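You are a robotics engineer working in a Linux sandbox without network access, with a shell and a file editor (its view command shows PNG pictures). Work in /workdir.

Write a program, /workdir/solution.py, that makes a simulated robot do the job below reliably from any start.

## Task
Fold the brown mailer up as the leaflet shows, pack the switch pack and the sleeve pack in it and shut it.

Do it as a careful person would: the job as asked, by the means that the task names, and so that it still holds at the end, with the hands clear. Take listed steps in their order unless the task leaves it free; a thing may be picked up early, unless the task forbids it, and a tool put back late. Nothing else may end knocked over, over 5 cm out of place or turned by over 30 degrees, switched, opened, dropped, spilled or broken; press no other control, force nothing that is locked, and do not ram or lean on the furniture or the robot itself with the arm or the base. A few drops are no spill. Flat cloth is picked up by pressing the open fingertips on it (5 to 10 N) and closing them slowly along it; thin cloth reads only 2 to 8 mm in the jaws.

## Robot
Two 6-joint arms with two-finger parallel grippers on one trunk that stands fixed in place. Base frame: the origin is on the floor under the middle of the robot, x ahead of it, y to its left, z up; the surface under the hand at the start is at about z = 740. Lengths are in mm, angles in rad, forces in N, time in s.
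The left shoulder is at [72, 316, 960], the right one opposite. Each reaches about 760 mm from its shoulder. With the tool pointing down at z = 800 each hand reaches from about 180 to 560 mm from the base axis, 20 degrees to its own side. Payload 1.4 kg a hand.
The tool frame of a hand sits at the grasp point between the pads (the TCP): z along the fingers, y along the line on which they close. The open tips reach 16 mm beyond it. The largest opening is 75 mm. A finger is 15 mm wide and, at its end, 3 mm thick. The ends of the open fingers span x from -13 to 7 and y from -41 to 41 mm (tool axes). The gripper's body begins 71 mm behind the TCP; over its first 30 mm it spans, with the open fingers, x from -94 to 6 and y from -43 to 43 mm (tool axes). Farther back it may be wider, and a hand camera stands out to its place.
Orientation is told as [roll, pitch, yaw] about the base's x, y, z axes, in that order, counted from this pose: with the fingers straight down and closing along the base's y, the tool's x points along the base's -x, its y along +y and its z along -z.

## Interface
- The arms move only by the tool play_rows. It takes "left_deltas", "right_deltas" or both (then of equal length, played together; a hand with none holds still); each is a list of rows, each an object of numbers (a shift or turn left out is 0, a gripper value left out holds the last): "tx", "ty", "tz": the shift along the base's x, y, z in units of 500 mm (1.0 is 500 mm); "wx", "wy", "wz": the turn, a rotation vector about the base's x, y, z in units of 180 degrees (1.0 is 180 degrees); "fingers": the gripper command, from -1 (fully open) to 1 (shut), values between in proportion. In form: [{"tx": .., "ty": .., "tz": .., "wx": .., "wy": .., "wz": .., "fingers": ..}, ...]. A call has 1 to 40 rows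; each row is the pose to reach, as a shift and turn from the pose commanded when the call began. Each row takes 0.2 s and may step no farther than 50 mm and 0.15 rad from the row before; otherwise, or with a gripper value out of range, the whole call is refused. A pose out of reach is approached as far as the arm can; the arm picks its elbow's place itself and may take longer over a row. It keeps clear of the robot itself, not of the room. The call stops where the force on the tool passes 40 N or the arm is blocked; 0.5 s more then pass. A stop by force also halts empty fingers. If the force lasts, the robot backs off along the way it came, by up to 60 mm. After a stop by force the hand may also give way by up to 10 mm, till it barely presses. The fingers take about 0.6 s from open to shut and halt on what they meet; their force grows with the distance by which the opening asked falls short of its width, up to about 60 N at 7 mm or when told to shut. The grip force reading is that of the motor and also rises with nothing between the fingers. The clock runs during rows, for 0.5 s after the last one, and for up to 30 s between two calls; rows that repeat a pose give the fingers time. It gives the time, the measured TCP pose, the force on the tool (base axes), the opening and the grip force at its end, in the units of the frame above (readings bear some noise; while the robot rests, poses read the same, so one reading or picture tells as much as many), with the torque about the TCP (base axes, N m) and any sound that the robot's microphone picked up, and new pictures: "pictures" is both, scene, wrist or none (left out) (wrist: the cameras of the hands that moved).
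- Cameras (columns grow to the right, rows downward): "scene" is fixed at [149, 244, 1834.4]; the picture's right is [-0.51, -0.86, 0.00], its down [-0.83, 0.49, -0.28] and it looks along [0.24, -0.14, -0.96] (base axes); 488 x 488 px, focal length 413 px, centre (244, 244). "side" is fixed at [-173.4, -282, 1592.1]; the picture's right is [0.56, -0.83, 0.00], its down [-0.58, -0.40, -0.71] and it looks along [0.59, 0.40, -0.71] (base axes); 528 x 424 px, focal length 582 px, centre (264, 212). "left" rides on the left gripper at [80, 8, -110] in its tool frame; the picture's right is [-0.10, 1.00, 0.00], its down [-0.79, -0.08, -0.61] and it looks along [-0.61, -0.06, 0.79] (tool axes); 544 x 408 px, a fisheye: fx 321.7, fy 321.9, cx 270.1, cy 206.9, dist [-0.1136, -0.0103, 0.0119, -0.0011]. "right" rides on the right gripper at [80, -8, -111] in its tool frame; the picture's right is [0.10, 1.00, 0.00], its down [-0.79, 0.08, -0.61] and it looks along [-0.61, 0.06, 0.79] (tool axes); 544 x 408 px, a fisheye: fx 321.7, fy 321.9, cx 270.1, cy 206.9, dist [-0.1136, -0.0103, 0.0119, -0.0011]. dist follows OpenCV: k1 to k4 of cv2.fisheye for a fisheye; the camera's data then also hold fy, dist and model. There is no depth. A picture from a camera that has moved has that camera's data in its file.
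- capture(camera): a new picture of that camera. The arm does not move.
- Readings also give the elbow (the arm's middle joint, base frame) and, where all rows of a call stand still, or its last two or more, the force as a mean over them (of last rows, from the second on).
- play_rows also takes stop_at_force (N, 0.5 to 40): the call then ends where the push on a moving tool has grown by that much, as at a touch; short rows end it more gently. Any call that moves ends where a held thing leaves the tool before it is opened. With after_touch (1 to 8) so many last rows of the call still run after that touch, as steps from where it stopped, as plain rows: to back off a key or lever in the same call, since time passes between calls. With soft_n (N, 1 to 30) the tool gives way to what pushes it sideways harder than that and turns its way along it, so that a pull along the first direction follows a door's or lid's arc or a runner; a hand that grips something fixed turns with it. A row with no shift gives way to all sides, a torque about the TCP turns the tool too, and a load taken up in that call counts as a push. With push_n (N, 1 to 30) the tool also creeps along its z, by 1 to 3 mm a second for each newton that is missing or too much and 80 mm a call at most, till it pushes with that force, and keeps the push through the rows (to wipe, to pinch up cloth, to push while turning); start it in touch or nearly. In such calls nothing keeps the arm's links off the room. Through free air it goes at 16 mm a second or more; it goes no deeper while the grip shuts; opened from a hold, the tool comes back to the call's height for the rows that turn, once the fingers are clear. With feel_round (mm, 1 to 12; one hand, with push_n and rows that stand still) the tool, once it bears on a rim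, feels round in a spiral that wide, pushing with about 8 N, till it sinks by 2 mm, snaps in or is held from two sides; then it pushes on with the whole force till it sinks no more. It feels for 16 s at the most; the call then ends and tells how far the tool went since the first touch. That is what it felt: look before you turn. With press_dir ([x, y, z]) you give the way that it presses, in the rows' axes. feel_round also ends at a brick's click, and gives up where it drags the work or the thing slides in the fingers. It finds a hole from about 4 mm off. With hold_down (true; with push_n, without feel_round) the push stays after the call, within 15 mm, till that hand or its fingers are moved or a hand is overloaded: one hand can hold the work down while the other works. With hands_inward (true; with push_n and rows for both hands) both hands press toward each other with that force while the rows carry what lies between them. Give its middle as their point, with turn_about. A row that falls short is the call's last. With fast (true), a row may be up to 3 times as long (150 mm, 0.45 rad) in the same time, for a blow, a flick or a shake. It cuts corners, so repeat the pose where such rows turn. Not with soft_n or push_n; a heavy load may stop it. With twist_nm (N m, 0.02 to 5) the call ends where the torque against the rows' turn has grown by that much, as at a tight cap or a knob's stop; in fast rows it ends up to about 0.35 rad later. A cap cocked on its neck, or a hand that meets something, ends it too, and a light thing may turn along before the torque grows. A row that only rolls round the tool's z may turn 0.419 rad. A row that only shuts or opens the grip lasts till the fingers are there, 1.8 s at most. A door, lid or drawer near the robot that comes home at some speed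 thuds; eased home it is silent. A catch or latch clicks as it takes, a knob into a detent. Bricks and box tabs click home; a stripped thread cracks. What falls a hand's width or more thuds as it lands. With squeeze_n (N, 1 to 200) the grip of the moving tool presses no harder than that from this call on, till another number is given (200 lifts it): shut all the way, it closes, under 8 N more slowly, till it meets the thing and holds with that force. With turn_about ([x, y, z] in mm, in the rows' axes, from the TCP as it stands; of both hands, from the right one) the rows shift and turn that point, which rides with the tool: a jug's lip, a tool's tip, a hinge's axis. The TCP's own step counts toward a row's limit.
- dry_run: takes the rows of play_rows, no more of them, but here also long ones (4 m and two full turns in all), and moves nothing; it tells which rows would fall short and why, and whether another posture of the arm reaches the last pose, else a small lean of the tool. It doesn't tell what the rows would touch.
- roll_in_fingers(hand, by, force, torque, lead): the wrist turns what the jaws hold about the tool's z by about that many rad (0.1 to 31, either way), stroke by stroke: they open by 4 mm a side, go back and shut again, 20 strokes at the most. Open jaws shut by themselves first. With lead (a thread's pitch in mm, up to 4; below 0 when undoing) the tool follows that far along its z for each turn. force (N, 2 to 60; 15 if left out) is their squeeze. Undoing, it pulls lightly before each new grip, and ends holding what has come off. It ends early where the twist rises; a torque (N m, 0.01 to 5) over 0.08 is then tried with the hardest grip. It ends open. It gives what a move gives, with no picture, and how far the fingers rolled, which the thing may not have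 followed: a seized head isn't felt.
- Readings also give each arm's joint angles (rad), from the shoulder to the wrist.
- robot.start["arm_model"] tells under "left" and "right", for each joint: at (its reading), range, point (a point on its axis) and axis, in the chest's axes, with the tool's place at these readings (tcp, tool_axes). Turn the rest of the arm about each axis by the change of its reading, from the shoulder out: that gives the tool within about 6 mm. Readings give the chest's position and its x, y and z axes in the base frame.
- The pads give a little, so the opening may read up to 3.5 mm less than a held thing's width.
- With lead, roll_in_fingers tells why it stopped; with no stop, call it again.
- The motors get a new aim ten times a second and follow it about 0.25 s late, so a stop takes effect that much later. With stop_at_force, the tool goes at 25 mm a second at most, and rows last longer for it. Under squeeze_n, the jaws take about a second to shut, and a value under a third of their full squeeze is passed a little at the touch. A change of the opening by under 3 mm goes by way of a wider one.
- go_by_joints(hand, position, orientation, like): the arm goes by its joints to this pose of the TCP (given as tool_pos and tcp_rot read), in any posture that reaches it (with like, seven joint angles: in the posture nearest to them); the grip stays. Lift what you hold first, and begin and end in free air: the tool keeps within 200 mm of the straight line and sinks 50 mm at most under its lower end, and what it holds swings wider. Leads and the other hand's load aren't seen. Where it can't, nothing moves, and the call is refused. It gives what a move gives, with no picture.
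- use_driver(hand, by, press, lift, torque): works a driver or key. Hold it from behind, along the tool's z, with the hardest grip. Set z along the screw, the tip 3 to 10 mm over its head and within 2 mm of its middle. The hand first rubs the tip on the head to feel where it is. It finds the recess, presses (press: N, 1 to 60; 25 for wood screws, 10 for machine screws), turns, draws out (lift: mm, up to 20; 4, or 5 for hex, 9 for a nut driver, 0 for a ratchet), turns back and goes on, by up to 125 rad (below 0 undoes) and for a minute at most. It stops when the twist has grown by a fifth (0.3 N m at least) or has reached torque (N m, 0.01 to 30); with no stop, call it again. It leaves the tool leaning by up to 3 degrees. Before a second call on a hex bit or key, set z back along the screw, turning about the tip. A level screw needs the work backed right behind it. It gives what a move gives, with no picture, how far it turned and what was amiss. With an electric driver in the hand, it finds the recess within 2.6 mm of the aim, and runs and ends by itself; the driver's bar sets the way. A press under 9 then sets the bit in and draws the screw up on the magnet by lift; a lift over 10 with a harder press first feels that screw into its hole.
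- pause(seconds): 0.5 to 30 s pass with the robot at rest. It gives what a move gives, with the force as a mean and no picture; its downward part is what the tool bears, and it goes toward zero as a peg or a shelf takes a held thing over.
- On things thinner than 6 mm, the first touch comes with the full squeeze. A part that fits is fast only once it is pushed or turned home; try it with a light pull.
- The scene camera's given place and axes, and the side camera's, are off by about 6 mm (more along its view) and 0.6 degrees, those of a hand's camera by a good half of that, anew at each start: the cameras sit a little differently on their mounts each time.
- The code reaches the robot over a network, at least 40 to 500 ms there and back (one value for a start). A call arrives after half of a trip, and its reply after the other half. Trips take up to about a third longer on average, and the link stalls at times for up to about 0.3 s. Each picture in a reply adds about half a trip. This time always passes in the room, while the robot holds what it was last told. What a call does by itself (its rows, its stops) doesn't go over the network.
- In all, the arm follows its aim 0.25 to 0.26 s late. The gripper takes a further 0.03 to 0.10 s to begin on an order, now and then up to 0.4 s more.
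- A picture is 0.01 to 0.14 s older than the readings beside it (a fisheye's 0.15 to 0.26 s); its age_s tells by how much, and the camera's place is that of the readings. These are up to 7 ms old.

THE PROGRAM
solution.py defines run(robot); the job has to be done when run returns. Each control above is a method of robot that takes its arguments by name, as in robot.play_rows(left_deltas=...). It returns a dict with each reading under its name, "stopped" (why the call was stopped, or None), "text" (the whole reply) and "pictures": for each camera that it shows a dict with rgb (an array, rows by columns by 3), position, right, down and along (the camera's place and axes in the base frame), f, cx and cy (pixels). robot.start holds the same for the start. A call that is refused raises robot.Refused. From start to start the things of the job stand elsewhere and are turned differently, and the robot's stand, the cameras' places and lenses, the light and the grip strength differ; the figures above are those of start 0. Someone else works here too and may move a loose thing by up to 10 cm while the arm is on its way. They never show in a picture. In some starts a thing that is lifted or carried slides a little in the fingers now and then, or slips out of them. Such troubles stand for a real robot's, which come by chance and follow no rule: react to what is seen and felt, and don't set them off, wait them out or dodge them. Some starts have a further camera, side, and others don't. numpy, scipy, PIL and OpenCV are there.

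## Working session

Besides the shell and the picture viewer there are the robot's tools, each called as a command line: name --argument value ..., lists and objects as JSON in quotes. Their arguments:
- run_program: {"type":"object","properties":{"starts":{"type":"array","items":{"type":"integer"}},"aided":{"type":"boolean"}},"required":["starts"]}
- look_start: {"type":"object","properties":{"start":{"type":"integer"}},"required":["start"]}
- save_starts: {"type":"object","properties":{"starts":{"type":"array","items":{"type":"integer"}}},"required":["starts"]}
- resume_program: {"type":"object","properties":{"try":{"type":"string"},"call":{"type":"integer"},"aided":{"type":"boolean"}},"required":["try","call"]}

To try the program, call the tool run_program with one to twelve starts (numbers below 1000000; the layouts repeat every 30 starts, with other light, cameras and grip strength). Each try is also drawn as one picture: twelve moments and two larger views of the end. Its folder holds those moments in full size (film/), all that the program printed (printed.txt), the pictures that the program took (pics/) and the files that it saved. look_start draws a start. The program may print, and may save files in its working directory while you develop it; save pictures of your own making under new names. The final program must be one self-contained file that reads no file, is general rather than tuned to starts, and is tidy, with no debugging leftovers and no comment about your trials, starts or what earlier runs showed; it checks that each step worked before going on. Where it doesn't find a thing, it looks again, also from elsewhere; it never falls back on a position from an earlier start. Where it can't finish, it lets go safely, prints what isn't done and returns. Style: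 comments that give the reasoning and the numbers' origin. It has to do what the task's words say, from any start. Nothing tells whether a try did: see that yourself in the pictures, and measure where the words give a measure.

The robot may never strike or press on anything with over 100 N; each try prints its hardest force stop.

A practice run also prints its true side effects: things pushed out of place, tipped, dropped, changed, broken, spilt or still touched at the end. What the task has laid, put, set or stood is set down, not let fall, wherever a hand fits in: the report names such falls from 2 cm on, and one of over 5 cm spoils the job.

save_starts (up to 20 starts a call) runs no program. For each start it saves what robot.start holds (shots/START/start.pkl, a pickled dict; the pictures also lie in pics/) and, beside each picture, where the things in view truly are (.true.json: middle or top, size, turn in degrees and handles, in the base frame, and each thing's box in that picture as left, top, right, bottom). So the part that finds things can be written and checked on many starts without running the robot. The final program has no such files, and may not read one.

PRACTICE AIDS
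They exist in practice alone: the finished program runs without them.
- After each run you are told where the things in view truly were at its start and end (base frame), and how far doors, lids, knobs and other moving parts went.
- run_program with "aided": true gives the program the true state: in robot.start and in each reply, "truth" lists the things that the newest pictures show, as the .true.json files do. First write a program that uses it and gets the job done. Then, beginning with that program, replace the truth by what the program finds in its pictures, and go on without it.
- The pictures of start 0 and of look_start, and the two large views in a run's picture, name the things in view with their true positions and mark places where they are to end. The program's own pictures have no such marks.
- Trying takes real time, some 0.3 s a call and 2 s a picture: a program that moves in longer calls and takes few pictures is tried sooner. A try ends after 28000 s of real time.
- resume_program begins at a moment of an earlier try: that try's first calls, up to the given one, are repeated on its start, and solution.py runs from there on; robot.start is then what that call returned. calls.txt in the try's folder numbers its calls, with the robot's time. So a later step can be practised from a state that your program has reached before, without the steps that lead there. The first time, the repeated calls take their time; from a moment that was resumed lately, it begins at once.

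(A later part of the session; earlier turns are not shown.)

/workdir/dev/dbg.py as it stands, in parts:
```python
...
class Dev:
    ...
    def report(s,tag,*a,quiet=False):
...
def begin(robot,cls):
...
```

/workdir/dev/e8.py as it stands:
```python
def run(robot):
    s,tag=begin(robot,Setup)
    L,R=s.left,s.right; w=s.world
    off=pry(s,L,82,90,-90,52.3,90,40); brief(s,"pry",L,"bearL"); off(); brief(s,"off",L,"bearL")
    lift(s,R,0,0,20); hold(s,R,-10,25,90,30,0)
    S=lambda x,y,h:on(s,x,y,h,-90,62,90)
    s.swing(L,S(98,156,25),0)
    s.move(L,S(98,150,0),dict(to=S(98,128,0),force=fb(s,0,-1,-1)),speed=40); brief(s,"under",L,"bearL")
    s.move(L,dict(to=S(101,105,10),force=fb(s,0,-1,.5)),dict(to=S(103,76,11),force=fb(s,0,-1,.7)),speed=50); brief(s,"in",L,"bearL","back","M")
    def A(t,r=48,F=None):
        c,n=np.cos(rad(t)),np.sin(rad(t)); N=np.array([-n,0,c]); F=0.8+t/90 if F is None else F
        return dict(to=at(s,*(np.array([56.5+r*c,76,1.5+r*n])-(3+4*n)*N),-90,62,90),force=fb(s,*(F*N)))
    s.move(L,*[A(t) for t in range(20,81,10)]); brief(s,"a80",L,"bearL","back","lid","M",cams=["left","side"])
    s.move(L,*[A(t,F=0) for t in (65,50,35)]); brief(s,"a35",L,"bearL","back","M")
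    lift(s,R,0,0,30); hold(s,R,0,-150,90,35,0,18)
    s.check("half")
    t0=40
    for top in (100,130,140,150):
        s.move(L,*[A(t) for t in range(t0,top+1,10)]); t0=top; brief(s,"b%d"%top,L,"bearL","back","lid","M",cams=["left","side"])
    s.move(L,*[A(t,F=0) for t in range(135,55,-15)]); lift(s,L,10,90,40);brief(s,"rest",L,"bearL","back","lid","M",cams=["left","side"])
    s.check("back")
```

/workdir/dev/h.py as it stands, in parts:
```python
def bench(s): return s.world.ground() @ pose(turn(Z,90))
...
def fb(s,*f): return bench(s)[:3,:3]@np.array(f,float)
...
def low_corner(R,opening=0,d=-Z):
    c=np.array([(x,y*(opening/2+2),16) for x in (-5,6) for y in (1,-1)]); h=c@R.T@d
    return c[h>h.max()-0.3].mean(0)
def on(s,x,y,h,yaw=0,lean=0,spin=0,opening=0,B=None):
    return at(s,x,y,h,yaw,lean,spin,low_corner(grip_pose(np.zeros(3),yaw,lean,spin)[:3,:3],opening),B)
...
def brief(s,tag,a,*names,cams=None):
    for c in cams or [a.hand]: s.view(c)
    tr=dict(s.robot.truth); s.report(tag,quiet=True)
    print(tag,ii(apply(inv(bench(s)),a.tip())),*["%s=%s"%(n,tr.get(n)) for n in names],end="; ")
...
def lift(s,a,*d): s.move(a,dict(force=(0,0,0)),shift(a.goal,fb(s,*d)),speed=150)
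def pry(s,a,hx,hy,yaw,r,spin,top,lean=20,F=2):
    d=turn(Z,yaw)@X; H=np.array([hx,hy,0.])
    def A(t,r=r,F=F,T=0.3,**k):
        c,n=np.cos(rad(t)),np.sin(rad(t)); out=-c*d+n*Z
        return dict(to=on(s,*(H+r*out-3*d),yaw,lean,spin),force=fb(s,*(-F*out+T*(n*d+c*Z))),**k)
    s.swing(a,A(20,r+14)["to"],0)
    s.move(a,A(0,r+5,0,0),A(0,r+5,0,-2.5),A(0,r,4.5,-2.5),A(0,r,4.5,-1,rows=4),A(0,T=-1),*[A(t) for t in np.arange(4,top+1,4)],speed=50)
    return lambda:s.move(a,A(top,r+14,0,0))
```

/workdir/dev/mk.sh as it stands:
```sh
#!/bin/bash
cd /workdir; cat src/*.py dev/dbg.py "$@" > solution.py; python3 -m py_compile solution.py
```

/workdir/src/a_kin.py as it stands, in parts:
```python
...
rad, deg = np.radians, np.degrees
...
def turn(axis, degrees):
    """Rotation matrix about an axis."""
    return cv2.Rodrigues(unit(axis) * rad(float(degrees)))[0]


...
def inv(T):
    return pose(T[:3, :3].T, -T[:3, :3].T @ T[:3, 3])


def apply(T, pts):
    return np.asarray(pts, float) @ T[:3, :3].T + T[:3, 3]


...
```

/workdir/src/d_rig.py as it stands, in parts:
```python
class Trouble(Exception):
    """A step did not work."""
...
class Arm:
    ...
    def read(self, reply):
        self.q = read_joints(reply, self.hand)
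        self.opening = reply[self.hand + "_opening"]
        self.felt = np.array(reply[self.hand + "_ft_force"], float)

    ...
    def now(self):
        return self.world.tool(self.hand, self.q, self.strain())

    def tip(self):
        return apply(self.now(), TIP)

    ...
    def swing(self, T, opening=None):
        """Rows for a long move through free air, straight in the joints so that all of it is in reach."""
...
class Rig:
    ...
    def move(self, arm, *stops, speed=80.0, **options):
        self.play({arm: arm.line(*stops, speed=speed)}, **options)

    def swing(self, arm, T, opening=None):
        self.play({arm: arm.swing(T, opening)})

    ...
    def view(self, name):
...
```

resume_program --try "runs/029_start26" --call 58 --aided true

```text
start 26: the program ran to its end; ended at 131 s after 39 calls; force stops 0; side effects: sm box right side is still touched; picture: runs/032_start26/film.png
truly, at the start (base frame, mm): brown mailer middle [392.0, 27.0, 742.0], turned -76.0 degrees; switch pack middle [404.0, -317.0, 749.0], turned -107.0 degrees; brown mailer inside top [395.0, 28.0, 743.0], turned -76.0 degrees; sleeve pack middle [565.0, 377.0, 748.0], turned 3.0 degrees; brown mailer right front ear middle [336.0, -105.0, 742.0], turned to -0.0 degrees (shut 90.0, open 0.0); brown mailer right outer wall middle [421.0, -93.0, 742.0], turned to -0.0 degrees (shut 90.0, open 0.0); brown mailer right wall top middle [429.0, -126.0, 742.0], turned to -0.0 degrees (shut 90.0, open 0.0); brown mailer right inner wall middle [437.0, -158.0, 742.0], turned to -0.0 degrees (shut 90.0, open 0.0); brown mailer front wall middle [307.0, 7.0, 742.0], turned to -0.0 degrees (shut 90.0, open 0.0); brown mailer right back ear middle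 [502.0, -64.0, 742.0], turned to -0.0 degrees (shut 90.0, open 0.0); brown mailer back wall middle [476.0, 48.0, 742.0], turned to -0.0 degrees (shut 90.0, open 0.0); brown mailer left front ear middle [281.0, 119.0, 742.0], turned to -0.0 degrees (shut 90.0, open 0.0); brown mailer left inner wall middle [346.0, 213.0, 742.0], turned to -0.0 degrees (shut 90.0, open 0.0); brown mailer left outer wall middle [362.0, 148.0, 742.0], turned to -0.0 degrees (shut 90.0, open 0.0); brown mailer right lid wing middle [584.0, -33.0, 742.0], turned to -0.0 degrees (shut 90.0, open 0.0); brown mailer left wall top middle [354.0, 181.0, 742.0], turned to -0.0 degrees (shut 90.0, open 0.0)
truly, at the end (base frame, mm): brown mailer middle [410.0, 19.0, 742.0], turned -88.0 degrees; switch pack middle [404.0, -317.0, 749.0], turned -107.0 degrees; brown mailer inside top [414.0, 19.0, 743.0], turned -88.0 degrees; sleeve pack middle [565.0, 377.0, 748.0], turned 3.0 degrees; brown mailer right wall top middle [415.0, -139.0, 741.0], turned to 1.1 degrees (shut 90.0, open 0.0); brown mailer right outer wall middle [414.0, -105.0, 741.0], turned to -0.1 degrees (shut 90.0, open 0.0); brown mailer right inner wall middle [416.0, -172.0, 742.0], turned to 0.0 degrees (shut 90.0, open 0.0); brown mailer right front ear middle [328.0, -99.0, 742.0], turned to 0.0 degrees (shut 90.0, open 0.0); brown mailer right back ear middle [499.0, -93.0, 742.0], turned to 0.2 degrees (shut 90.0, open 0.0); brown mailer left back ear middle [492.0, 136.0, 742.0], turned to 0.0 degrees (shut 90.0, open 0.0); brown mailer left inner wall middle [403.0, 210.0, 742.0], turned to 0.1 degrees (shut 90.0, open 0.0); brown mailer left wall top middle [405.0, 176.0, 742.0], turned to 0.2 degrees (shut 90.0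, open 0.0); brown mailer left lid wing middle [579.0, 129.0, 742.0], turned to 0.0 degrees (shut 90.0, open 0.0); brown mailer left outer wall middle [406.0, 142.0, 742.0], turned to 0.0 degrees (shut 90.0, open 0.0); brown mailer front wall middle [323.0, 16.0, 742.0], turned to 0.1 degrees (shut 90.0, open 0.0); brown mailer back wall middle [497.0, 21.0, 741.0], turned to 0.0 degrees (shut 90.0, open 0.0)
truly, parts that move: brown mailer right front ear turns from 90 (shut) to 0 (open) degrees: -0 at the start, -0 to -0 on the way, 0 at the end; brown mailer right outer wall turns from 90 (shut) to 0 (open) degrees: -0 at the start, -0.1 to 0.1 on the way, -0.1 at the end; brown mailer right wall top turns from 90 (shut) to 0 (open) degrees: -0 at the start, -0 to 1.1 on the way, 1.1 at the end; brown mailer right inner wall turns from 90 (shut) to 0 (open) degrees: -0 at the start, -0 to 0.1 on the way, 0 at the end; brown mailer front wall turns from 90 (shut) to 0 (open) degrees: -0 at the start, -0 to 0.1 on the way, 0.1 at the end; brown mailer right back ear turns from 90 (shut) to 0 (open) degrees: -0 at the start, -0 to 0.2 on the way, 0.2 at the end; brown mailer back wall turns from 90 (shut) to 0 (open) degrees: -0 at the start, -0 to -0 on the way, 0 at the end; brown mailer left front ear turns from 90 (shut) to 0 (open) degrees: -0 at the start, -0 to -0 on the way, 0 at the end
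resumed /workdir/runs/029_start26/ck_ear.pkl mismatch 0.4
pry (81,125,28) bearL=0.0; off (79,140,40) bearL=0.0; under (98,124,5) bearL=0.0; in (101,70,14) bearL=0.0 back=0.0 M=(410, 18, 741, -88, 0); a80 (63,74,46) bearL=0.0 back=0.0 lid=0.1 M=(410, 18, 741, -88, 0); a35 (99,76,26) bearL=0.0 back=0.0 M=(410, 18, 741, -88, 0); CHECKPOINT half call 80
b100 (43,75,44) bearL=0.0 back=0.0 lid=None M=(410, 19, 742, -88, 0); b130 (18,76,31) bearL=0.0 back=0.0 lid=None M=(410, 19, 742, -88, 0); b140 (12,78,25) bearL=0.0 back=0.0 lid=None M=(410, 19, 742, -88, 0); b150 (9,78,20) bearL=0.0 back=0.0 lid=None M=(410, 19, 742, -88, 0); rest (97,167,80) bearL=0.0 back=0.0 lid=None M=(410, 19, 742, -88, 0); CHECKPOINT back call 97
```

```bash
cd /workdir; cat > dev/e9.py <<'E'
def pry2(s,a,hx,hy,yaw,r,spin,top,lean,F,op,hops):
    d=turn(Z,yaw)@X; H=np.array([hx,hy,0.])
    def A(t,r=r,F=F,T=0.3,**k):
        c,n=np.cos(rad(t)),np.sin(rad(t)); out=-c*d+n*Z
        return dict(to=on(s,*(H+r*out-(1.5 if op else 3)*d),yaw,lean,spin,op),force=fb(s,*(-F*out+T*(n*d+c*Z))),open=op,**k)
    s.move(a,A(24,r+12,0,0),A(25,r-12,0,0),A(3,r-12,0,-3),A(20,r-10,0,0),A(14,r+7,0,0),speed=100); s.view(a.hand); a0=s.robot.truth["bearL"]
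    P=[A(0,r+5,0,0),A(0,r+5,0,-2.5),A(0,r,4,-2.5),A(0,r,4,-1.5,rows=3),A(0,T=-1.5,rows=2)]
    for k in range(hops): P+=[A(8,rows=2),A(8,r+7,0,0),A(0,r+4,0,-2.5),A(0,r,4,-2.5),A(0,r,4,-1.5,rows=3),A(0,T=-1.5,rows=2)]
    s.move(a,*P,*[A(t) for t in np.arange(4,top+1,4)],speed=50); s.view(a.hand)
    print("(%.1f>%.0f)"%(a0,s.robot.truth["bearL"]),end=" ")
def run(robot):
    s,tag=begin(robot,Setup)
    L,R=s.left,s.right; w=s.world
    for lean,op in ((12,0),(20,0),(10,35),(20,25),(30,20)):
        print("\nL",lean,op,end=": ")
        for hops in (0,1):
            for F in (1.5,3): pry2(s,L,82,90,-90,52.3,90,20,lean,F,op,hops)
E
bash dev/mk.sh dev/h.py dev/e9.py
```

```text
(no output)
```

resume_program --try "runs/029_start26" --call 58 --aided true

```text
start 26: the program ran to its end; ended at 228 s after 81 calls; force stops 1, the hardest at 40 N; side effects: sm box back is still touched; picture: runs/033_start26/film.png
truly, at the start (base frame, mm): brown mailer middle [392.0, 27.0, 742.0], turned -76.0 degrees; switch pack middle [404.0, -317.0, 749.0], turned -107.0 degrees; brown mailer inside top [395.0, 28.0, 743.0], turned -76.0 degrees; sleeve pack middle [565.0, 377.0, 748.0], turned 3.0 degrees; brown mailer right front ear middle [336.0, -105.0, 742.0], turned to -0.0 degrees (shut 90.0, open 0.0); brown mailer right outer wall middle [421.0, -93.0, 742.0], turned to -0.0 degrees (shut 90.0, open 0.0); brown mailer right wall top middle [429.0, -126.0, 742.0], turned to -0.0 degrees (shut 90.0, open 0.0); brown mailer right inner wall middle [437.0, -158.0, 742.0], turned to -0.0 degrees (shut 90.0, open 0.0); brown mailer front wall middle [307.0, 7.0, 742.0], turned to -0.0 degrees (shut 90.0, open 0.0); brown mailer right back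 ear middle [502.0, -64.0, 742.0], turned to -0.0 degrees (shut 90.0, open 0.0); brown mailer back wall middle [476.0, 48.0, 742.0], turned to -0.0 degrees (shut 90.0, open 0.0); brown mailer left front ear middle [281.0, 119.0, 742.0], turned to -0.0 degrees (shut 90.0, open 0.0); brown mailer left inner wall middle [346.0, 213.0, 742.0], turned to -0.0 degrees (shut 90.0, open 0.0); brown mailer left outer wall middle [362.0, 148.0, 742.0], turned to -0.0 degrees (shut 90.0, open 0.0); brown mailer right lid wing middle [584.0, -33.0, 742.0], turned to -0.0 degrees (shut 90.0, open 0.0); brown mailer left wall top middle [354.0, 181.0, 742.0], turned to -0.0 degrees (shut 90.0, open 0.0)
truly, at the end (base frame, mm): brown mailer middle [410.0, 18.0, 742.0], turned -88.0 degrees; switch pack middle [404.0, -317.0, 749.0], turned -107.0 degrees; brown mailer inside top [414.0, 18.0, 743.0], turned -88.0 degrees; sleeve pack middle [565.0, 377.0, 748.0], turned 3.0 degrees; brown mailer left back ear middle [492.0, 136.0, 743.0], turned to 2.4 degrees (shut 90.0, open 0.0); brown mailer back wall middle [497.0, 21.0, 741.0], turned to 0.0 degrees (shut 90.0, open 0.0); brown mailer lid middle [583.0, 23.0, 741.0], turned to 0.0 degrees (shut 90.0, open 0.0); brown mailer left outer wall middle [407.0, 142.0, 742.0], turned to 0.1 degrees (shut 90.0, open 0.0); brown mailer right back ear middle [499.0, -94.0, 742.0], turned to 0.3 degrees (shut 90.0, open 0.0); brown mailer left wall top middle [406.0, 176.0, 742.0], turned to 0.2 degrees (shut 90.0, open 0.0); brown mailer right lid wing middle [586.0, -81.0, 742.0], turned to 0.1 degrees (shut 90.0, open 0.0); brown mailer left lid wing middle [580.0, 128.0, 742.0], turned to 0.1 degrees (shut 90.0, open 0.0); brown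 mailer left inner wall middle [405.0, 209.0, 742.0], turned to 0.0 degrees (shut 90.0, open 0.0); brown mailer tuck flap middle [664.0, 26.0, 742.0], turned to 0.0 degrees (shut 90.0, open 0.0); brown mailer right outer wall middle [414.0, -106.0, 742.0], turned to 0.0 degrees (shut 90.0, open 0.0); brown mailer left front ear middle [321.0, 131.0, 742.0], turned to 0.0 degrees (shut 90.0, open 0.0)
truly, parts that move: brown mailer right front ear turns from 90 (shut) to 0 (open) degrees: -0 at the start, -0 to -0 on the way, -0 at the end; brown mailer right outer wall turns from 90 (shut) to 0 (open) degrees: -0 at the start, -0 to 0.2 on the way, 0 at the end; brown mailer right wall top turns from 90 (shut) to 0 (open) degrees: -0 at the start, -0 to 0.1 on the way, 0.1 at the end; brown mailer right inner wall turns from 90 (shut) to 0 (open) degrees: -0 at the start, -0 to -0 on the way, -0 at the end; brown mailer front wall turns from 90 (shut) to 0 (open) degrees: -0 at the start, -0 to -0 on the way, -0 at the end; brown mailer right back ear turns from 90 (shut) to 0 (open) degrees: -0 at the start, -0 to 0.3 on the way, 0.3 at the end; brown mailer back wall turns from 90 (shut) to 0 (open) degrees: -0 at the start, -0 to 0.1 on the way, 0 at the end; brown mailer left front ear turns from 90 (shut) to 0 (open) degrees: -0 at the start, -0 to -0 on the way, 0 at the end
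resumed /workdir/runs/029_start26/ck_ear.pkl mismatch 0.4

L 12 0: (0.0>0) (0.0>1) (0.0>0) (0.0>1) 
L 20 0: (0.0>0) (0.0>0) (0.0>1) (0.0>1) 
L 10 35: (0.0>0) (0.0>12) (0.0>13) (0.0>13) 
L 20 25:    # 109 stopped in row 4 (left hand): the force on the tool passed its limit at 40 N (the readings are from after the stop); the commanded pose is now the measured one
(0.0>1) (0.0>1) (0.0>2) (0.0>13) 
L 30 20: (0.0>1) (0.0>2) (0.0>1) (0.0>2)
```

```bash
cd /workdir; cat > dev/e9.py <<'E'
def pry2(s,a,hx,hy,yaw,r,spin,top,lean,F,op,press,pause):
    d=turn(Z,yaw)@X; H=np.array([hx,hy,0.])
    def A(t,r=r,F=F,T=0.3,**k):
        c,n=np.cos(rad(t)),np.sin(rad(t)); out=-c*d+n*Z
        return dict(to=on(s,*(H+r*out-(1.5 if op else 3)*d),yaw,lean,spin,op),force=fb(s,*(-F*out+T*(n*d+c*Z))),open=op,**k)
    def D(h,F): return dict(to=on(s,hx,hy-3,h,yaw,lean,spin,op),force=-F*Z)
    s.move(a,A(24,r+12,0,0),A(25,r-12,0,0),A(3,r-12,0,-3),A(20,r-10,0,0),*([D(12,0),D(3,0),D(3,press),D(3,press),D(3,press),D(3,0),D(12,0)] if press else []),A(14,r+7,0,0),speed=100); s.view(a.hand); a0=s.robot.truth["bearL"]
    P=[A(0,r+5,0,0),A(0,r+5,0,-2.5),A(0,r,4,-2.5),A(0,r,4,-1.5,rows=3),A(0,T=-1.5,rows=2)]
    x=""
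    if pause: s.move(a,*P,speed=50); P=[]; s.view(a.hand); x="[%.1f %.1f %.1f]"%(*apply(inv(bench(s)),a.tip())[1:],s.robot.truth["bearL"])
    s.move(a,*P,*[A(t) for t in np.arange(4,top+1,4)],speed=50); s.view(a.hand)
    print("(%.1f%s>%.0f)"%(a0,x,s.robot.truth["bearL"]),end=" ")
def run(robot):
    s,tag=begin(robot,Setup)
    L,R=s.left,s.right; w=s.world
    for lean,op in ((12,0),(22,0),(5,50),(10,35),(20,25)):
        print("\nL",lean,op,end=": ")
        for press,pause in ((0,1),(0,0),(22,1),(22,0),(22,0)):
            pry2(s,L,82,90,-90,52.3,90,20,lean,2.5,op,press,pause)
E
bash dev/mk.sh dev/h.py dev/e9.py
```

```text
(no output)
```

resume_program --try "runs/029_start26" --call 58 --aided true

```text
start 26: the program ran to its end; ended at 311 s after 120 calls; force stops 0; side effects: sm box back is still touched; picture: runs/034_start26/film.png
truly, at the start (base frame, mm): brown mailer middle [392.0, 27.0, 742.0], turned -76.0 degrees; switch pack middle [404.0, -317.0, 749.0], turned -107.0 degrees; brown mailer inside top [395.0, 28.0, 743.0], turned -76.0 degrees; sleeve pack middle [565.0, 377.0, 748.0], turned 3.0 degrees; brown mailer right front ear middle [336.0, -105.0, 742.0], turned to -0.0 degrees (shut 90.0, open 0.0); brown mailer right outer wall middle [421.0, -93.0, 742.0], turned to -0.0 degrees (shut 90.0, open 0.0); brown mailer right wall top middle [429.0, -126.0, 742.0], turned to -0.0 degrees (shut 90.0, open 0.0); brown mailer right inner wall middle [437.0, -158.0, 742.0], turned to -0.0 degrees (shut 90.0, open 0.0); brown mailer front wall middle [307.0, 7.0, 742.0], turned to -0.0 degrees (shut 90.0, open 0.0); brown mailer right back ear middle [502.0, -64.0, 742.0], turned to -0.0 degrees (shut 90.0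, open 0.0); brown mailer back wall middle [476.0, 48.0, 742.0], turned to -0.0 degrees (shut 90.0, open 0.0); brown mailer left front ear middle [281.0, 119.0, 742.0], turned to -0.0 degrees (shut 90.0, open 0.0); brown mailer left inner wall middle [346.0, 213.0, 742.0], turned to -0.0 degrees (shut 90.0, open 0.0); brown mailer left outer wall middle [362.0, 148.0, 742.0], turned to -0.0 degrees (shut 90.0, open 0.0); brown mailer right lid wing middle [584.0, -33.0, 742.0], turned to -0.0 degrees (shut 90.0, open 0.0); brown mailer left wall top middle [354.0, 181.0, 742.0], turned to -0.0 degrees (shut 90.0, open 0.0)
truly, at the end (base frame, mm): brown mailer middle [409.0, 18.0, 742.0], turned -88.0 degrees; switch pack middle [404.0, -317.0, 749.0], turned -107.0 degrees; brown mailer inside top [413.0, 18.0, 743.0], turned -88.0 degrees; sleeve pack middle [565.0, 377.0, 748.0], turned 3.0 degrees; brown mailer left back ear middle [491.0, 135.0, 742.0], turned to 0.8 degrees (shut 90.0, open 0.0); brown mailer back wall middle [497.0, 21.0, 741.0], turned to 0.0 degrees (shut 90.0, open 0.0); brown mailer lid middle [582.0, 23.0, 742.0], turned to 0.0 degrees (shut 90.0, open 0.0); brown mailer right back ear middle [499.0, -94.0, 742.0], turned to 0.2 degrees (shut 90.0, open 0.0); brown mailer left outer wall middle [406.0, 142.0, 742.0], turned to 0.0 degrees (shut 90.0, open 0.0); brown mailer right lid wing middle [586.0, -81.0, 742.0], turned to 0.1 degrees (shut 90.0, open 0.0); brown mailer left wall top middle [405.0, 176.0, 742.0], turned to 0.1 degrees (shut 90.0, open 0.0); brown mailer left lid wing middle [579.0, 128.0, 742.0], turned to 0.2 degrees (shut 90.0, open 0.0); brown mailer left inner wall middle [404.0, 209.0, 742.0], turned to 0.0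 degrees (shut 90.0, open 0.0); brown mailer right outer wall middle [413.0, -106.0, 742.0], turned to 0.1 degrees (shut 90.0, open 0.0); brown mailer tuck flap middle [663.0, 26.0, 742.0], turned to -0.0 degrees (shut 90.0, open 0.0); brown mailer right wall top middle [414.0, -140.0, 742.0], turned to 0.1 degrees (shut 90.0, open 0.0)
truly, parts that move: brown mailer right front ear turns from 90 (shut) to 0 (open) degrees: -0 at the start, -0 to -0 on the way, -0 at the end; brown mailer right outer wall turns from 90 (shut) to 0 (open) degrees: -0 at the start, -0 to 0.1 on the way, 0.1 at the end; brown mailer right wall top turns from 90 (shut) to 0 (open) degrees: -0 at the start, -0 to 0.1 on the way, 0.1 at the end; brown mailer right inner wall turns from 90 (shut) to 0 (open) degrees: -0 at the start, -0 to -0 on the way, -0 at the end; brown mailer front wall turns from 90 (shut) to 0 (open) degrees: -0 at the start, -0 to -0 on the way, -0 at the end; brown mailer right back ear turns from 90 (shut) to 0 (open) degrees: -0 at the start, -0 to 0.2 on the way, 0.2 at the end; brown mailer back wall turns from 90 (shut) to 0 (open) degrees: -0 at the start, -0 to 0.1 on the way, 0 at the end; brown mailer left front ear turns from 90 (shut) to 0 (open) degrees: -0 at the start, -0 to -0 on the way, 0 at the end
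resumed /workdir/runs/029_start26/ck_ear.pkl mismatch 0.4

L 12 0: (0.0[143.5 1.1 0.0]>1) (0.0>1) (0.2[143.5 1.0 0.0]>1) (0.1>1) (0.1>1) 
L 22 0: (0.0[143.0 1.1 0.1]>0) (0.0>0) (0.1[142.6 0.6 0.2]>1) (0.1>1) (0.1>1) 
L 5 50: (0.0[115.6 3.3 -0.0]>12) (0.0>11) (0.1[115.7 3.3 0.1]>11) (0.1>12) (0.1>12) 
L 10 35: (0.0[123.1 4.3 0.0]>0) (0.0>0) (0.0[123.4 4.2 -0.0]>0) (0.1>11) (0.1>12) 
L 20 25: (0.0[129.1 5.9 0.0]>1) (0.0>1) (0.1[128.8 5.8 0.0]>1) (0.1>1) (0.1>1)
```

```bash
cd /workdir
python3 - <<'E'
s=open('/workdir/dev/h.py').read()
s=s[:s.index("def pry(")]+'''def pry(s,a,hx,hy,yaw,r,spin,top,lean=4.5,F=2.5,op=60):
    d=turn(Z,yaw)@X; H=np.array([hx,hy,0.])
    def A(t,r=r,F=F,T=0.3,**k):
        c,n=np.cos(rad(t)),np.sin(rad(t)); out=-c*d+n*Z
        return dict(to=on(s,*(H+r*out-1.5*d+min(t/3,4)*Z),yaw,lean,spin,op),force=fb(s,*(-F*out+T*(n*d+c*Z))),**k)
    s.swing(a,A(20,r+14)["to"],op)
    s.move(a,A(0,r+5,0,0),A(0,r+5,0,-2.5),A(0,r,4,-2.5),A(0,r,4,-1.5,rows=3),A(0,T=-1.5,rows=2),*[A(t) for t in np.arange(4,top+1,4)],speed=50)
    return lambda:s.move(a,A(top,r+14,0,0))
'''
open('/workdir/dev/h.py','w').write(s)
E
bash dev/mk.sh dev/h.py dev/e8.py
```

```text
(no output)
```

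resume_program --try "runs/029_start26" --call 58 --aided true

```text
start 26: the program ran to its end; ended at 133 s after 39 calls; force stops 0; side effects: sm box right back ear is still touched; sm box right side is still touched; picture: runs/035_start26/film.png
truly, at the start (base frame, mm): brown mailer middle [392.0, 27.0, 742.0], turned -76.0 degrees; switch pack middle [404.0, -317.0, 749.0], turned -107.0 degrees; brown mailer inside top [395.0, 28.0, 743.0], turned -76.0 degrees; sleeve pack middle [565.0, 377.0, 748.0], turned 3.0 degrees; brown mailer right front ear middle [336.0, -105.0, 742.0], turned to -0.0 degrees (shut 90.0, open 0.0); brown mailer right outer wall middle [421.0, -93.0, 742.0], turned to -0.0 degrees (shut 90.0, open 0.0); brown mailer right wall top middle [429.0, -126.0, 742.0], turned to -0.0 degrees (shut 90.0, open 0.0); brown mailer right inner wall middle [437.0, -158.0, 742.0], turned to -0.0 degrees (shut 90.0, open 0.0); brown mailer front wall middle [307.0, 7.0, 742.0], turned to -0.0 degrees (shut 90.0, open 0.0); brown mailer right back ear middle [502.0, -64.0, 742.0], turned to -0.0 degrees (shut 90.0, open 0.0); brown mailer back wall middle [476.0, 48.0, 742.0], turned to -0.0 degrees (shut 90.0, open 0.0); brown mailer left front ear middle [281.0, 119.0, 742.0], turned to -0.0 degrees (shut 90.0, open 0.0); brown mailer left inner wall middle [346.0, 213.0, 742.0], turned to -0.0 degrees (shut 90.0, open 0.0); brown mailer left outer wall middle [362.0, 148.0, 742.0], turned to -0.0 degrees (shut 90.0, open 0.0); brown mailer right lid wing middle [584.0, -33.0, 742.0], turned to -0.0 degrees (shut 90.0, open 0.0); brown mailer left wall top middle [354.0, 181.0, 742.0], turned to -0.0 degrees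 (shut 90.0, open 0.0)
truly, at the end (base frame, mm): brown mailer middle [408.0, 5.0, 741.0], turned -97.0 degrees; switch pack middle [404.0, -317.0, 749.0], turned -107.0 degrees; brown mailer inside top [412.0, 5.0, 743.0], turned -97.0 degrees; sleeve pack middle [565.0, 377.0, 748.0], turned 3.0 degrees; brown mailer right outer wall middle [393.0, -118.0, 741.0], turned to -0.0 degrees (shut 90.0, open 0.0); brown mailer right wall top middle [389.0, -151.0, 741.0], turned to 0.1 degrees (shut 90.0, open 0.0); brown mailer right inner wall middle [385.0, -185.0, 742.0], turned to 0.0 degrees (shut 90.0, open 0.0); brown mailer right back ear middle [479.0, -119.0, 742.0], turned to -0.1 degrees (shut 90.0, open 0.0); brown mailer left inner wall middle [430.0, 195.0, 742.0], turned to 0.1 degrees (shut 90.0, open 0.0); brown mailer right front ear middle [309.0, -99.0, 742.0], turned to 0.0 degrees (shut 90.0, open 0.0); brown mailer left wall top middle [427.0, 162.0, 742.0], turned to 0.2 degrees (shut 90.0, open 0.0); brown mailer left back ear middle [507.0, 109.0, 742.0], turned to 0.0 degrees (shut 90.0, open 0.0); brown mailer left outer wall middle [423.0, 128.0, 742.0], turned to 0.3 degrees (shut 90.0, open 0.0); brown mailer back wall middle [494.0, -5.0, 742.0], turned to 0.1 degrees (shut 90.0, open 0.0); brown mailer right lid wing middle [567.0, -119.0, 742.0], turned to 0.1 degrees (shut 90.0, open 0.0); brown mailer left lid wing middle [592.0, 88.0, 742.0], turned to 0.1 degrees (shut 90.0, open 0.0)
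truly, parts that move: brown mailer right front ear turns from 90 (shut) to 0 (open) degrees: -0 at the start, -0 to -0 on the way, 0 at the end; brown mailer right outer wall turns from 90 (shut) to 0 (open) degrees: -0 at the start, -0 to 0.1 on the way, -0 at the end; brown mailer right wall top turns from 90 (shut) to 0 (open) degrees: -0 at the start, -0 to 0.1 on the way, 0.1 at the end; brown mailer right inner wall turns from 90 (shut) to 0 (open) degrees: -0 at the start, -0 to 0.1 on the way, 0 at the end; brown mailer front wall turns from 90 (shut) to 0 (open) degrees: -0 at the start, -0 to 0.2 on the way, 0.2 at the end; brown mailer right back ear turns from 90 (shut) to 0 (open) degrees: -0 at the start, -0.1 to 0.2 on the way, -0.1 at the end; brown mailer back wall turns from 90 (shut) to 0 (open) degrees: -0 at the start, -0 to 0.1 on the way, 0.1 at the end; brown mailer left front ear turns from 90 (shut) to 0 (open) degrees: -0 at the start, -0 to 0.1 on the way, 0 at the end
resumed /workdir/runs/029_start26/ck_ear.pkl mismatch 0.4
pry (83,90,34) bearL=0.0; off (82,111,46) bearL=0.0; under (101,141,2) bearL=-0.0; in (99,65,10) bearL=0.0 back=0.0 M=(408, 4, 741, -97, 0); a80 (63,74,43) bearL=0.0 back=0.0 lid=-0.0 M=(408, 4, 741, -97, 0); a35 (99,76,25) bearL=0.0 back=0.0 M=(408, 4, 741, -97, 0); CHECKPOINT half call 80
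b100 (44,75,44) bearL=0.0 back=0.1 lid=None M=(408, 5, 741, -97, 0); b130 (18,76,31) bearL=0.0 back=0.1 lid=None M=(408, 5, 741, -97, 0); b140 (12,77,26) bearL=0.0 back=0.1 lid=None M=(408, 5, 741, -97, 0); b150 (9,78,20) bearL=0.0 back=0.1 lid=None M=(408, 5, 741, -97, 0); rest (97,167,80) bearL=0.0 back=0.1 lid=None M=(408, 5, 741, -97, 0); CHECKPOINT back call 97
```

```bash
cd /workdir; cat > dev/e9.py <<'E'
def pry2(s,a,hx,hy,yaw,r,spin,tops,lean,F,op,dl,dr):
    d=turn(Z,yaw)@X; H=np.array([hx,hy,0.])
    def A(t,r=r,F=F,T=0.3,dl=0,**k):
        c,n=np.cos(rad(t)),np.sin(rad(t)); out=-c*d+n*Z
        return dict(to=on(s,*(H+r*out-1.5*d),yaw,lean+dl,spin,op),force=fb(s,*(-F*out+T*(n*d+c*Z))),open=op,**k)
    s.move(a,A(35,r+16,0,0),A(35,r-12,0,0),A(3,r-12,0,-3),A(20,r-10,0,0),A(14,r+7,0,0),speed=100); s.view(a.hand); print("\nF",F,"dl",dl,"dr",dr,s.robot.truth["bearL"],end=": ")
    P=[A(0,r+5,0,0),A(0,r+5,0,-2.5),A(0,r,4,-2.5),A(0,r,4,-1.5,rows=3),A(0,T=-1.5,rows=2)]
    t0=0
    for top in tops:
        s.move(a,*P,*[A(t,r+dr*t/30,dl=dl*t/30) for t in np.arange(t0+4,top+1,4)],speed=50); s.view(a.hand); P=[]; t0=top
        T=inv(bench(s))@a.now(); p=apply(T,low_corner(T[:3,:3],op)*[0,1,1])-H; b=s.robot.truth["bearL"]; c,n=np.cos(rad(b)),np.sin(rad(b))
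        print("%d>%.0f r%.1f n%.1f"%(top,b,p[1]*c+(p[2]-1.5)*n,-p[1]*n+(p[2]-1.5)*c),end=" | "); s.report("x",quiet=True)
        if top>10 and b<3: break
def run(robot):
    s,tag=begin(robot,Setup)
    L,R=s.left,s.right; w=s.world
    for F,dl,dr in ((2.5,0,0),(1.2,0,0),(4,0,0),(2.5,25,0),(1.2,25,0),(2.5,-15,0),(2.5,0,0)):
        pry2(s,L,82,90,-90,52.3,90,(0,12,20,28,36),5,F,50,dl,dr)
E
bash dev/mk.sh dev/h.py dev/e9.py
```

```text
(no output)
```

resume_program --try "runs/029_start26" --call 58 --aided true

```text
start 26: the program ran to its end; ended at 162 s after 78 calls; force stops 0; side effects: sm box back is still touched; sm box left back ear is still touched; picture: runs/036_start26/film.png
truly, at the start (base frame, mm): brown mailer middle [392.0, 27.0, 742.0], turned -76.0 degrees; switch pack middle [404.0, -317.0, 749.0], turned -107.0 degrees; brown mailer inside top [395.0, 28.0, 743.0], turned -76.0 degrees; sleeve pack middle [565.0, 377.0, 748.0], turned 3.0 degrees; brown mailer right front ear middle [336.0, -105.0, 742.0], turned to -0.0 degrees (shut 90.0, open 0.0); brown mailer right outer wall middle [421.0, -93.0, 742.0], turned to -0.0 degrees (shut 90.0, open 0.0); brown mailer right wall top middle [429.0, -126.0, 742.0], turned to -0.0 degrees (shut 90.0, open 0.0); brown mailer right inner wall middle [437.0, -158.0, 742.0], turned to -0.0 degrees (shut 90.0, open 0.0); brown mailer front wall middle [307.0, 7.0, 742.0], turned to -0.0 degrees (shut 90.0, open 0.0); brown mailer right back ear middle [502.0, -64.0, 742.0], turned to -0.0 degrees (shut 90.0, open 0.0); brown mailer back wall middle [476.0, 48.0, 742.0], turned to -0.0 degrees (shut 90.0, open 0.0); brown mailer left front ear middle [281.0, 119.0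, 742.0], turned to -0.0 degrees (shut 90.0, open 0.0); brown mailer left inner wall middle [346.0, 213.0, 742.0], turned to -0.0 degrees (shut 90.0, open 0.0); brown mailer left outer wall middle [362.0, 148.0, 742.0], turned to -0.0 degrees (shut 90.0, open 0.0); brown mailer right lid wing middle [584.0, -33.0, 742.0], turned to -0.0 degrees (shut 90.0, open 0.0); brown mailer left wall top middle [354.0, 181.0, 742.0], turned to -0.0 degrees (shut 90.0, open 0.0)
truly, at the end (base frame, mm): brown mailer middle [410.0, 19.0, 742.0], turned -88.0 degrees; switch pack middle [404.0, -317.0, 749.0], turned -107.0 degrees; brown mailer inside top [414.0, 19.0, 743.0], turned -88.0 degrees; sleeve pack middle [565.0, 377.0, 748.0], turned 3.0 degrees; brown mailer left back ear middle [492.0, 132.0, 756.0], turned to 35.3 degrees (shut 90.0, open 0.0); brown mailer back wall middle [497.0, 22.0, 741.0], turned to 0.0 degrees (shut 90.0, open 0.0); brown mailer lid middle [582.0, 24.0, 742.0], turned to 0.1 degrees (shut 90.0, open 0.0); brown mailer right back ear middle [499.0, -93.0, 742.0], turned to 0.2 degrees (shut 90.0, open 0.0); brown mailer left outer wall middle [406.0, 143.0, 742.0], turned to 0.0 degrees (shut 90.0, open 0.0); brown mailer right lid wing middle [586.0, -80.0, 742.0], turned to 0.1 degrees (shut 90.0, open 0.0); brown mailer left lid wing middle [579.0, 129.0, 742.0], turned to 0.0 degrees (shut 90.0, open 0.0); brown mailer left wall top middle [404.0, 176.0, 742.0], turned to 0.2 degrees (shut 90.0, open 0.0); brown mailer left inner wall middle [403.0, 210.0, 742.0], turned to 0.0 degrees (shut 90.0, open 0.0); brown mailer right outer wall middle [414.0, -105.0, 742.0], turned to 0.0 degrees (shut 90.0, open 0.0); brown mailer tuck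 flap middle [664.0, 27.0, 742.0], turned to 0.0 degrees (shut 90.0, open 0.0); brown mailer right wall top middle [415.0, -139.0, 742.0], turned to 0.1 degrees (shut 90.0, open 0.0)
truly, parts that move: brown mailer right front ear turns from 90 (shut) to 0 (open) degrees: -0 at the start, -0 to -0 on the way, -0 at the end; brown mailer right outer wall turns from 90 (shut) to 0 (open) degrees: -0 at the start, -0 to 0.1 on the way, 0 at the end; brown mailer right wall top turns from 90 (shut) to 0 (open) degrees: -0 at the start, -0 to 0.1 on the way, 0.1 at the end; brown mailer right inner wall turns from 90 (shut) to 0 (open) degrees: -0 at the start, -0 to -0 on the way, -0 at the end; brown mailer front wall turns from 90 (shut) to 0 (open) degrees: -0 at the start, -0 to -0 on the way, -0 at the end; brown mailer right back ear turns from 90 (shut) to 0 (open) degrees: -0 at the start, -0 to 0.2 on the way, 0.2 at the end; brown mailer back wall turns from 90 (shut) to 0 (open) degrees: -0 at the start, -0 to -0 on the way, 0 at the end; brown mailer left front ear turns from 90 (shut) to 0 (open) degrees: -0 at the start, -0 to -0 on the way, 0 at the end
resumed /workdir/runs/029_start26/ck_ear.pkl mismatch 0.4

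F 2.5 dl 0 dr 0 0.0: 0>-0 r53.5 n-0.6 | 12>6 r54.0 n-1.3 | 20>13 r53.6 n-1.4 | 28>0 r36.5 n18.0 | 
F 1.2 dl 0 dr 0 0.0: 0>0 r53.6 n-1.0 | 12>7 r54.1 n-1.4 | 20>0 r49.1 n11.6 | 
F 4 dl 0 dr 0 0.0: 0>0 r52.9 n-0.9 | 12>4 r53.5 n-1.7 | 20>11 r53.4 n-1.3 | 28>17 r53.1 n-1.8 | 36>21 r53.2 n-1.4 | 
F 2.5 dl 25 dr 0 4.1: 0>4 r52.9 n-4.8 | 12>13 r51.9 n-5.4 | 20>18 r50.8 n-4.9 | 28>24 r50.0 n-5.2 | 36>30 r49.4 n-4.4 | 
F 1.2 dl 25 dr 0 7.1: 0>7 r52.6 n-7.5 | 12>17 r50.5 n-8.0 | 20>22 r49.6 n-7.1 | 28>27 r49.8 n-6.8 | 36>33 r49.2 n-5.1 | 
F 2.5 dl -15 dr 0 8.0: 0>8 r51.9 n-7.9 | 12>10 r89.7 n-8.6 | 20>9 r37.5 n13.0 | 28>9 r35.0 n18.2 | 36>9 r32.9 n21.7 | 
F 2.5 dl 0 dr 0 7.8: 0>8 r51.8 n-7.6 | 12>15 r51.2 n-8.2 | 20>21 r50.5 n-8.2 | 28>28 r49.8 n-7.9 | 36>35 r48.9 n-7.6 |
```

```bash
cd /workdir; cat > dev/e9.py <<'E'
def pry2(s,a,hx,hy,yaw,r,spin,top,lean,F,op,step,rot):
    d=turn(Z,yaw)@X; H=np.array([hx,hy,0.])
    def A(t,r=r,F=F,T=0.3,up=0,**k):
        c,n=np.cos(rad(t)),np.sin(rad(t)); out=-c*d+n*Z
        return dict(to=on(s,*(H+r*out-1.5*d+up*Z),yaw,lean,spin,op),force=fb(s,*((-F*out if rot else F*d)+T*(n*d+c*Z))),open=op,**k)
    s.move(a,A(25,r+16,0,0),A(25,r-12,0,0),A(3,r-12,0,-3),A(20,r-10,0,0),A(14,r+7,0,0),speed=100); s.view(a.hand); a0=s.robot.truth["bearL"]
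    P=[A(0,r+5,0,0),A(0,r+5,0,-2.5),A(0,r,4,-2.5),A(0,T=-1.5,rows=3)]
    s.move(a,*P,*[A(t) for t in np.arange(step,top+1,step)],speed=80); s.view(a.hand)
    print("(%.1f>%.0f)"%(a0,s.robot.truth["bearL"]),end=" "); s.report("x",quiet=True)
    s.move(a,A(top-12,r+10,0,0))
def run(robot):
    s,tag=begin(robot,Setup)
    L,R=s.left,s.right; w=s.world
    for lean,op in ((5,50),(3.5,70)):
      for F in (3,4.5,6,8):
        print("\nL",lean,"F",F,end=": ")
        for step,rot in ((4,1),(4,0),(8,0)):
            pry2(s,L,82,90,-90,52.3,90,24+4*rot,lean,F,op,step,rot)
E
bash dev/mk.sh dev/h.py dev/e9.py
```

```text
(no output)
```

resume_program --try "runs/029_start26" --call 58 --aided true

```text
start 26: the program ran to its end; ended at 242 s after 120 calls; force stops 0; side effects: sm box back is still touched; picture: runs/037_start26/film.png
truly, at the start (base frame, mm): brown mailer middle [392.0, 27.0, 742.0], turned -76.0 degrees; switch pack middle [404.0, -317.0, 749.0], turned -107.0 degrees; brown mailer inside top [395.0, 28.0, 743.0], turned -76.0 degrees; sleeve pack middle [565.0, 377.0, 748.0], turned 3.0 degrees; brown mailer right front ear middle [336.0, -105.0, 742.0], turned to -0.0 degrees (shut 90.0, open 0.0); brown mailer right outer wall middle [421.0, -93.0, 742.0], turned to -0.0 degrees (shut 90.0, open 0.0); brown mailer right wall top middle [429.0, -126.0, 742.0], turned to -0.0 degrees (shut 90.0, open 0.0); brown mailer right inner wall middle [437.0, -158.0, 742.0], turned to -0.0 degrees (shut 90.0, open 0.0); brown mailer front wall middle [307.0, 7.0, 742.0], turned to -0.0 degrees (shut 90.0, open 0.0); brown mailer right back ear middle [502.0, -64.0, 742.0], turned to -0.0 degrees (shut 90.0, open 0.0);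 brown mailer back wall middle [476.0, 48.0, 742.0], turned to -0.0 degrees (shut 90.0, open 0.0); brown mailer left front ear middle [281.0, 119.0, 742.0], turned to -0.0 degrees (shut 90.0, open 0.0); brown mailer left inner wall middle [346.0, 213.0, 742.0], turned to -0.0 degrees (shut 90.0, open 0.0); brown mailer left outer wall middle [362.0, 148.0, 742.0], turned to -0.0 degrees (shut 90.0, open 0.0); brown mailer right lid wing middle [584.0, -33.0, 742.0], turned to -0.0 degrees (shut 90.0, open 0.0); brown mailer left wall top middle [354.0, 181.0, 742.0], turned to -0.0 degrees (shut 90.0, open 0.0)
truly, at the end (base frame, mm): brown mailer middle [410.0, 19.0, 742.0], turned -88.0 degrees; switch pack middle [404.0, -317.0, 749.0], turned -107.0 degrees; brown mailer inside top [414.0, 19.0, 743.0], turned -88.0 degrees; sleeve pack middle [565.0, 377.0, 748.0], turned 3.0 degrees; brown mailer left back ear middle [492.0, 129.0, 759.0], turned to 43.1 degrees (shut 90.0, open 0.0); brown mailer back wall middle [497.0, 21.0, 741.0], turned to 0.0 degrees (shut 90.0, open 0.0); brown mailer lid middle [582.0, 24.0, 742.0], turned to 0.1 degrees (shut 90.0, open 0.0); brown mailer left outer wall middle [405.0, 142.0, 742.0], turned to 0.0 degrees (shut 90.0, open 0.0); brown mailer right back ear middle [499.0, -93.0, 742.0], turned to 0.2 degrees (shut 90.0, open 0.0); brown mailer left lid wing middle [579.0, 129.0, 742.0], turned to 0.1 degrees (shut 90.0, open 0.0); brown mailer right lid wing middle [586.0, -80.0, 742.0], turned to 0.1 degrees (shut 90.0, open 0.0); brown mailer left wall top middle [404.0, 176.0, 742.0], turned to 0.2 degrees (shut 90.0, open 0.0); brown mailer left inner wall middle [403.0, 210.0, 742.0], turned to 0.0 degrees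 (shut 90.0, open 0.0); brown mailer right outer wall middle [414.0, -105.0, 742.0], turned to 0.0 degrees (shut 90.0, open 0.0); brown mailer tuck flap middle [664.0, 27.0, 742.0], turned to -0.0 degrees (shut 90.0, open 0.0); brown mailer right wall top middle [415.0, -139.0, 742.0], turned to 0.1 degrees (shut 90.0, open 0.0)
truly, parts that move: brown mailer right front ear turns from 90 (shut) to 0 (open) degrees: -0 at the start, -0 to -0 on the way, -0 at the end; brown mailer right outer wall turns from 90 (shut) to 0 (open) degrees: -0 at the start, -0 to 0.1 on the way, 0 at the end; brown mailer right wall top turns from 90 (shut) to 0 (open) degrees: -0 at the start, -0 to 0.1 on the way, 0.1 at the end; brown mailer right inner wall turns from 90 (shut) to 0 (open) degrees: -0 at the start, -0 to -0 on the way, -0 at the end; brown mailer front wall turns from 90 (shut) to 0 (open) degrees: -0 at the start, -0 to -0 on the way, -0 at the end; brown mailer right back ear turns from 90 (shut) to 0 (open) degrees: -0 at the start, -0 to 0.2 on the way, 0.2 at the end; brown mailer back wall turns from 90 (shut) to 0 (open) degrees: -0 at the start, -0 to -0 on the way, 0 at the end; brown mailer left front ear turns from 90 (shut) to 0 (open) degrees: -0 at the start, -0 to -0 on the way, 0 at the end
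resumed /workdir/runs/029_start26/ck_ear.pkl mismatch 0.4

L 5 F 3: (0.0>0) (0.0>18) (2.7>22) 
L 5 F 4.5: (4.2>22) (5.1>30) (7.5>31) 
L 5 F 6: (7.6>32) (7.8>34) (8.3>37) 
L 5 F 8: (8.7>35) (8.7>73) (35.9>78) 
L 3.5 F 3: (38.2>48) (38.9>51) (38.7>52) 
L 3.5 F 4.5: (38.3>58) (38.9>60) (38.7>60) 
L 3.5 F 6: (38.4>67) (39.0>69) (38.6>70) 
L 3.5 F 8: (38.7>75) (39.4>79) (41.6>80)
```

```bash
cd /workdir
python3 - <<'E'
s=open('/workdir/dev/h.py').read()
s=s[:s.index("def pry(")]+'''def pry(s,a,name,hx,hy,yaw,r,spin,top,lean=5,F=4.2,op=50):
    d=turn(Z,yaw)@X; H=np.array([hx,hy,0.])
    def A(t,r=r,F=F,T=0.3,**k):
        c,n=np.cos(rad(t)),np.sin(rad(t)); out=-c*d+n*Z; e=rad(max(t-22,0))
        return dict(to=on(s,*(H+r*out-1.5*d),yaw,lean,spin,op),force=fb(s,*(F*(d*np.cos(e)-Z*np.sin(e))+T*(n*d+c*Z))),**k)
    s.swing(a,A(20,r+14)["to"],op)
    for k in range(4):
        s.move(a,A(20,r+14,0,0),A(0,r+5,0,0),A(0,r+5,0,-2.5),A(0,r,4,-2.5),A(0,T=-1.5,rows=3),*[A(t) for t in np.arange(4,top+1,4)],speed=80)
        brief(s,"pry",a,name); s.move(a,A(top-8,r+14,0,0)); brief(s,"off",a,name)
        if s.last[name]>3: return
    raise Trouble("pry")
'''
open('/workdir/dev/h.py','w').write(s)
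s=open('/workdir/dev/e8.py').read()
s=s.replace('''off=pry(s,L,82,90,-90,52.3,90,40); brief(s,"pry",L,"bearL"); off(); brief(s,"off",L,"bearL")''','''pry(s,L,"bearL",82,90,-90,52.3,90,36)''')
open('/workdir/dev/e8.py','w').write(s)
E
bash dev/mk.sh dev/h.py dev/e8.py
```

```text
(no output)
```

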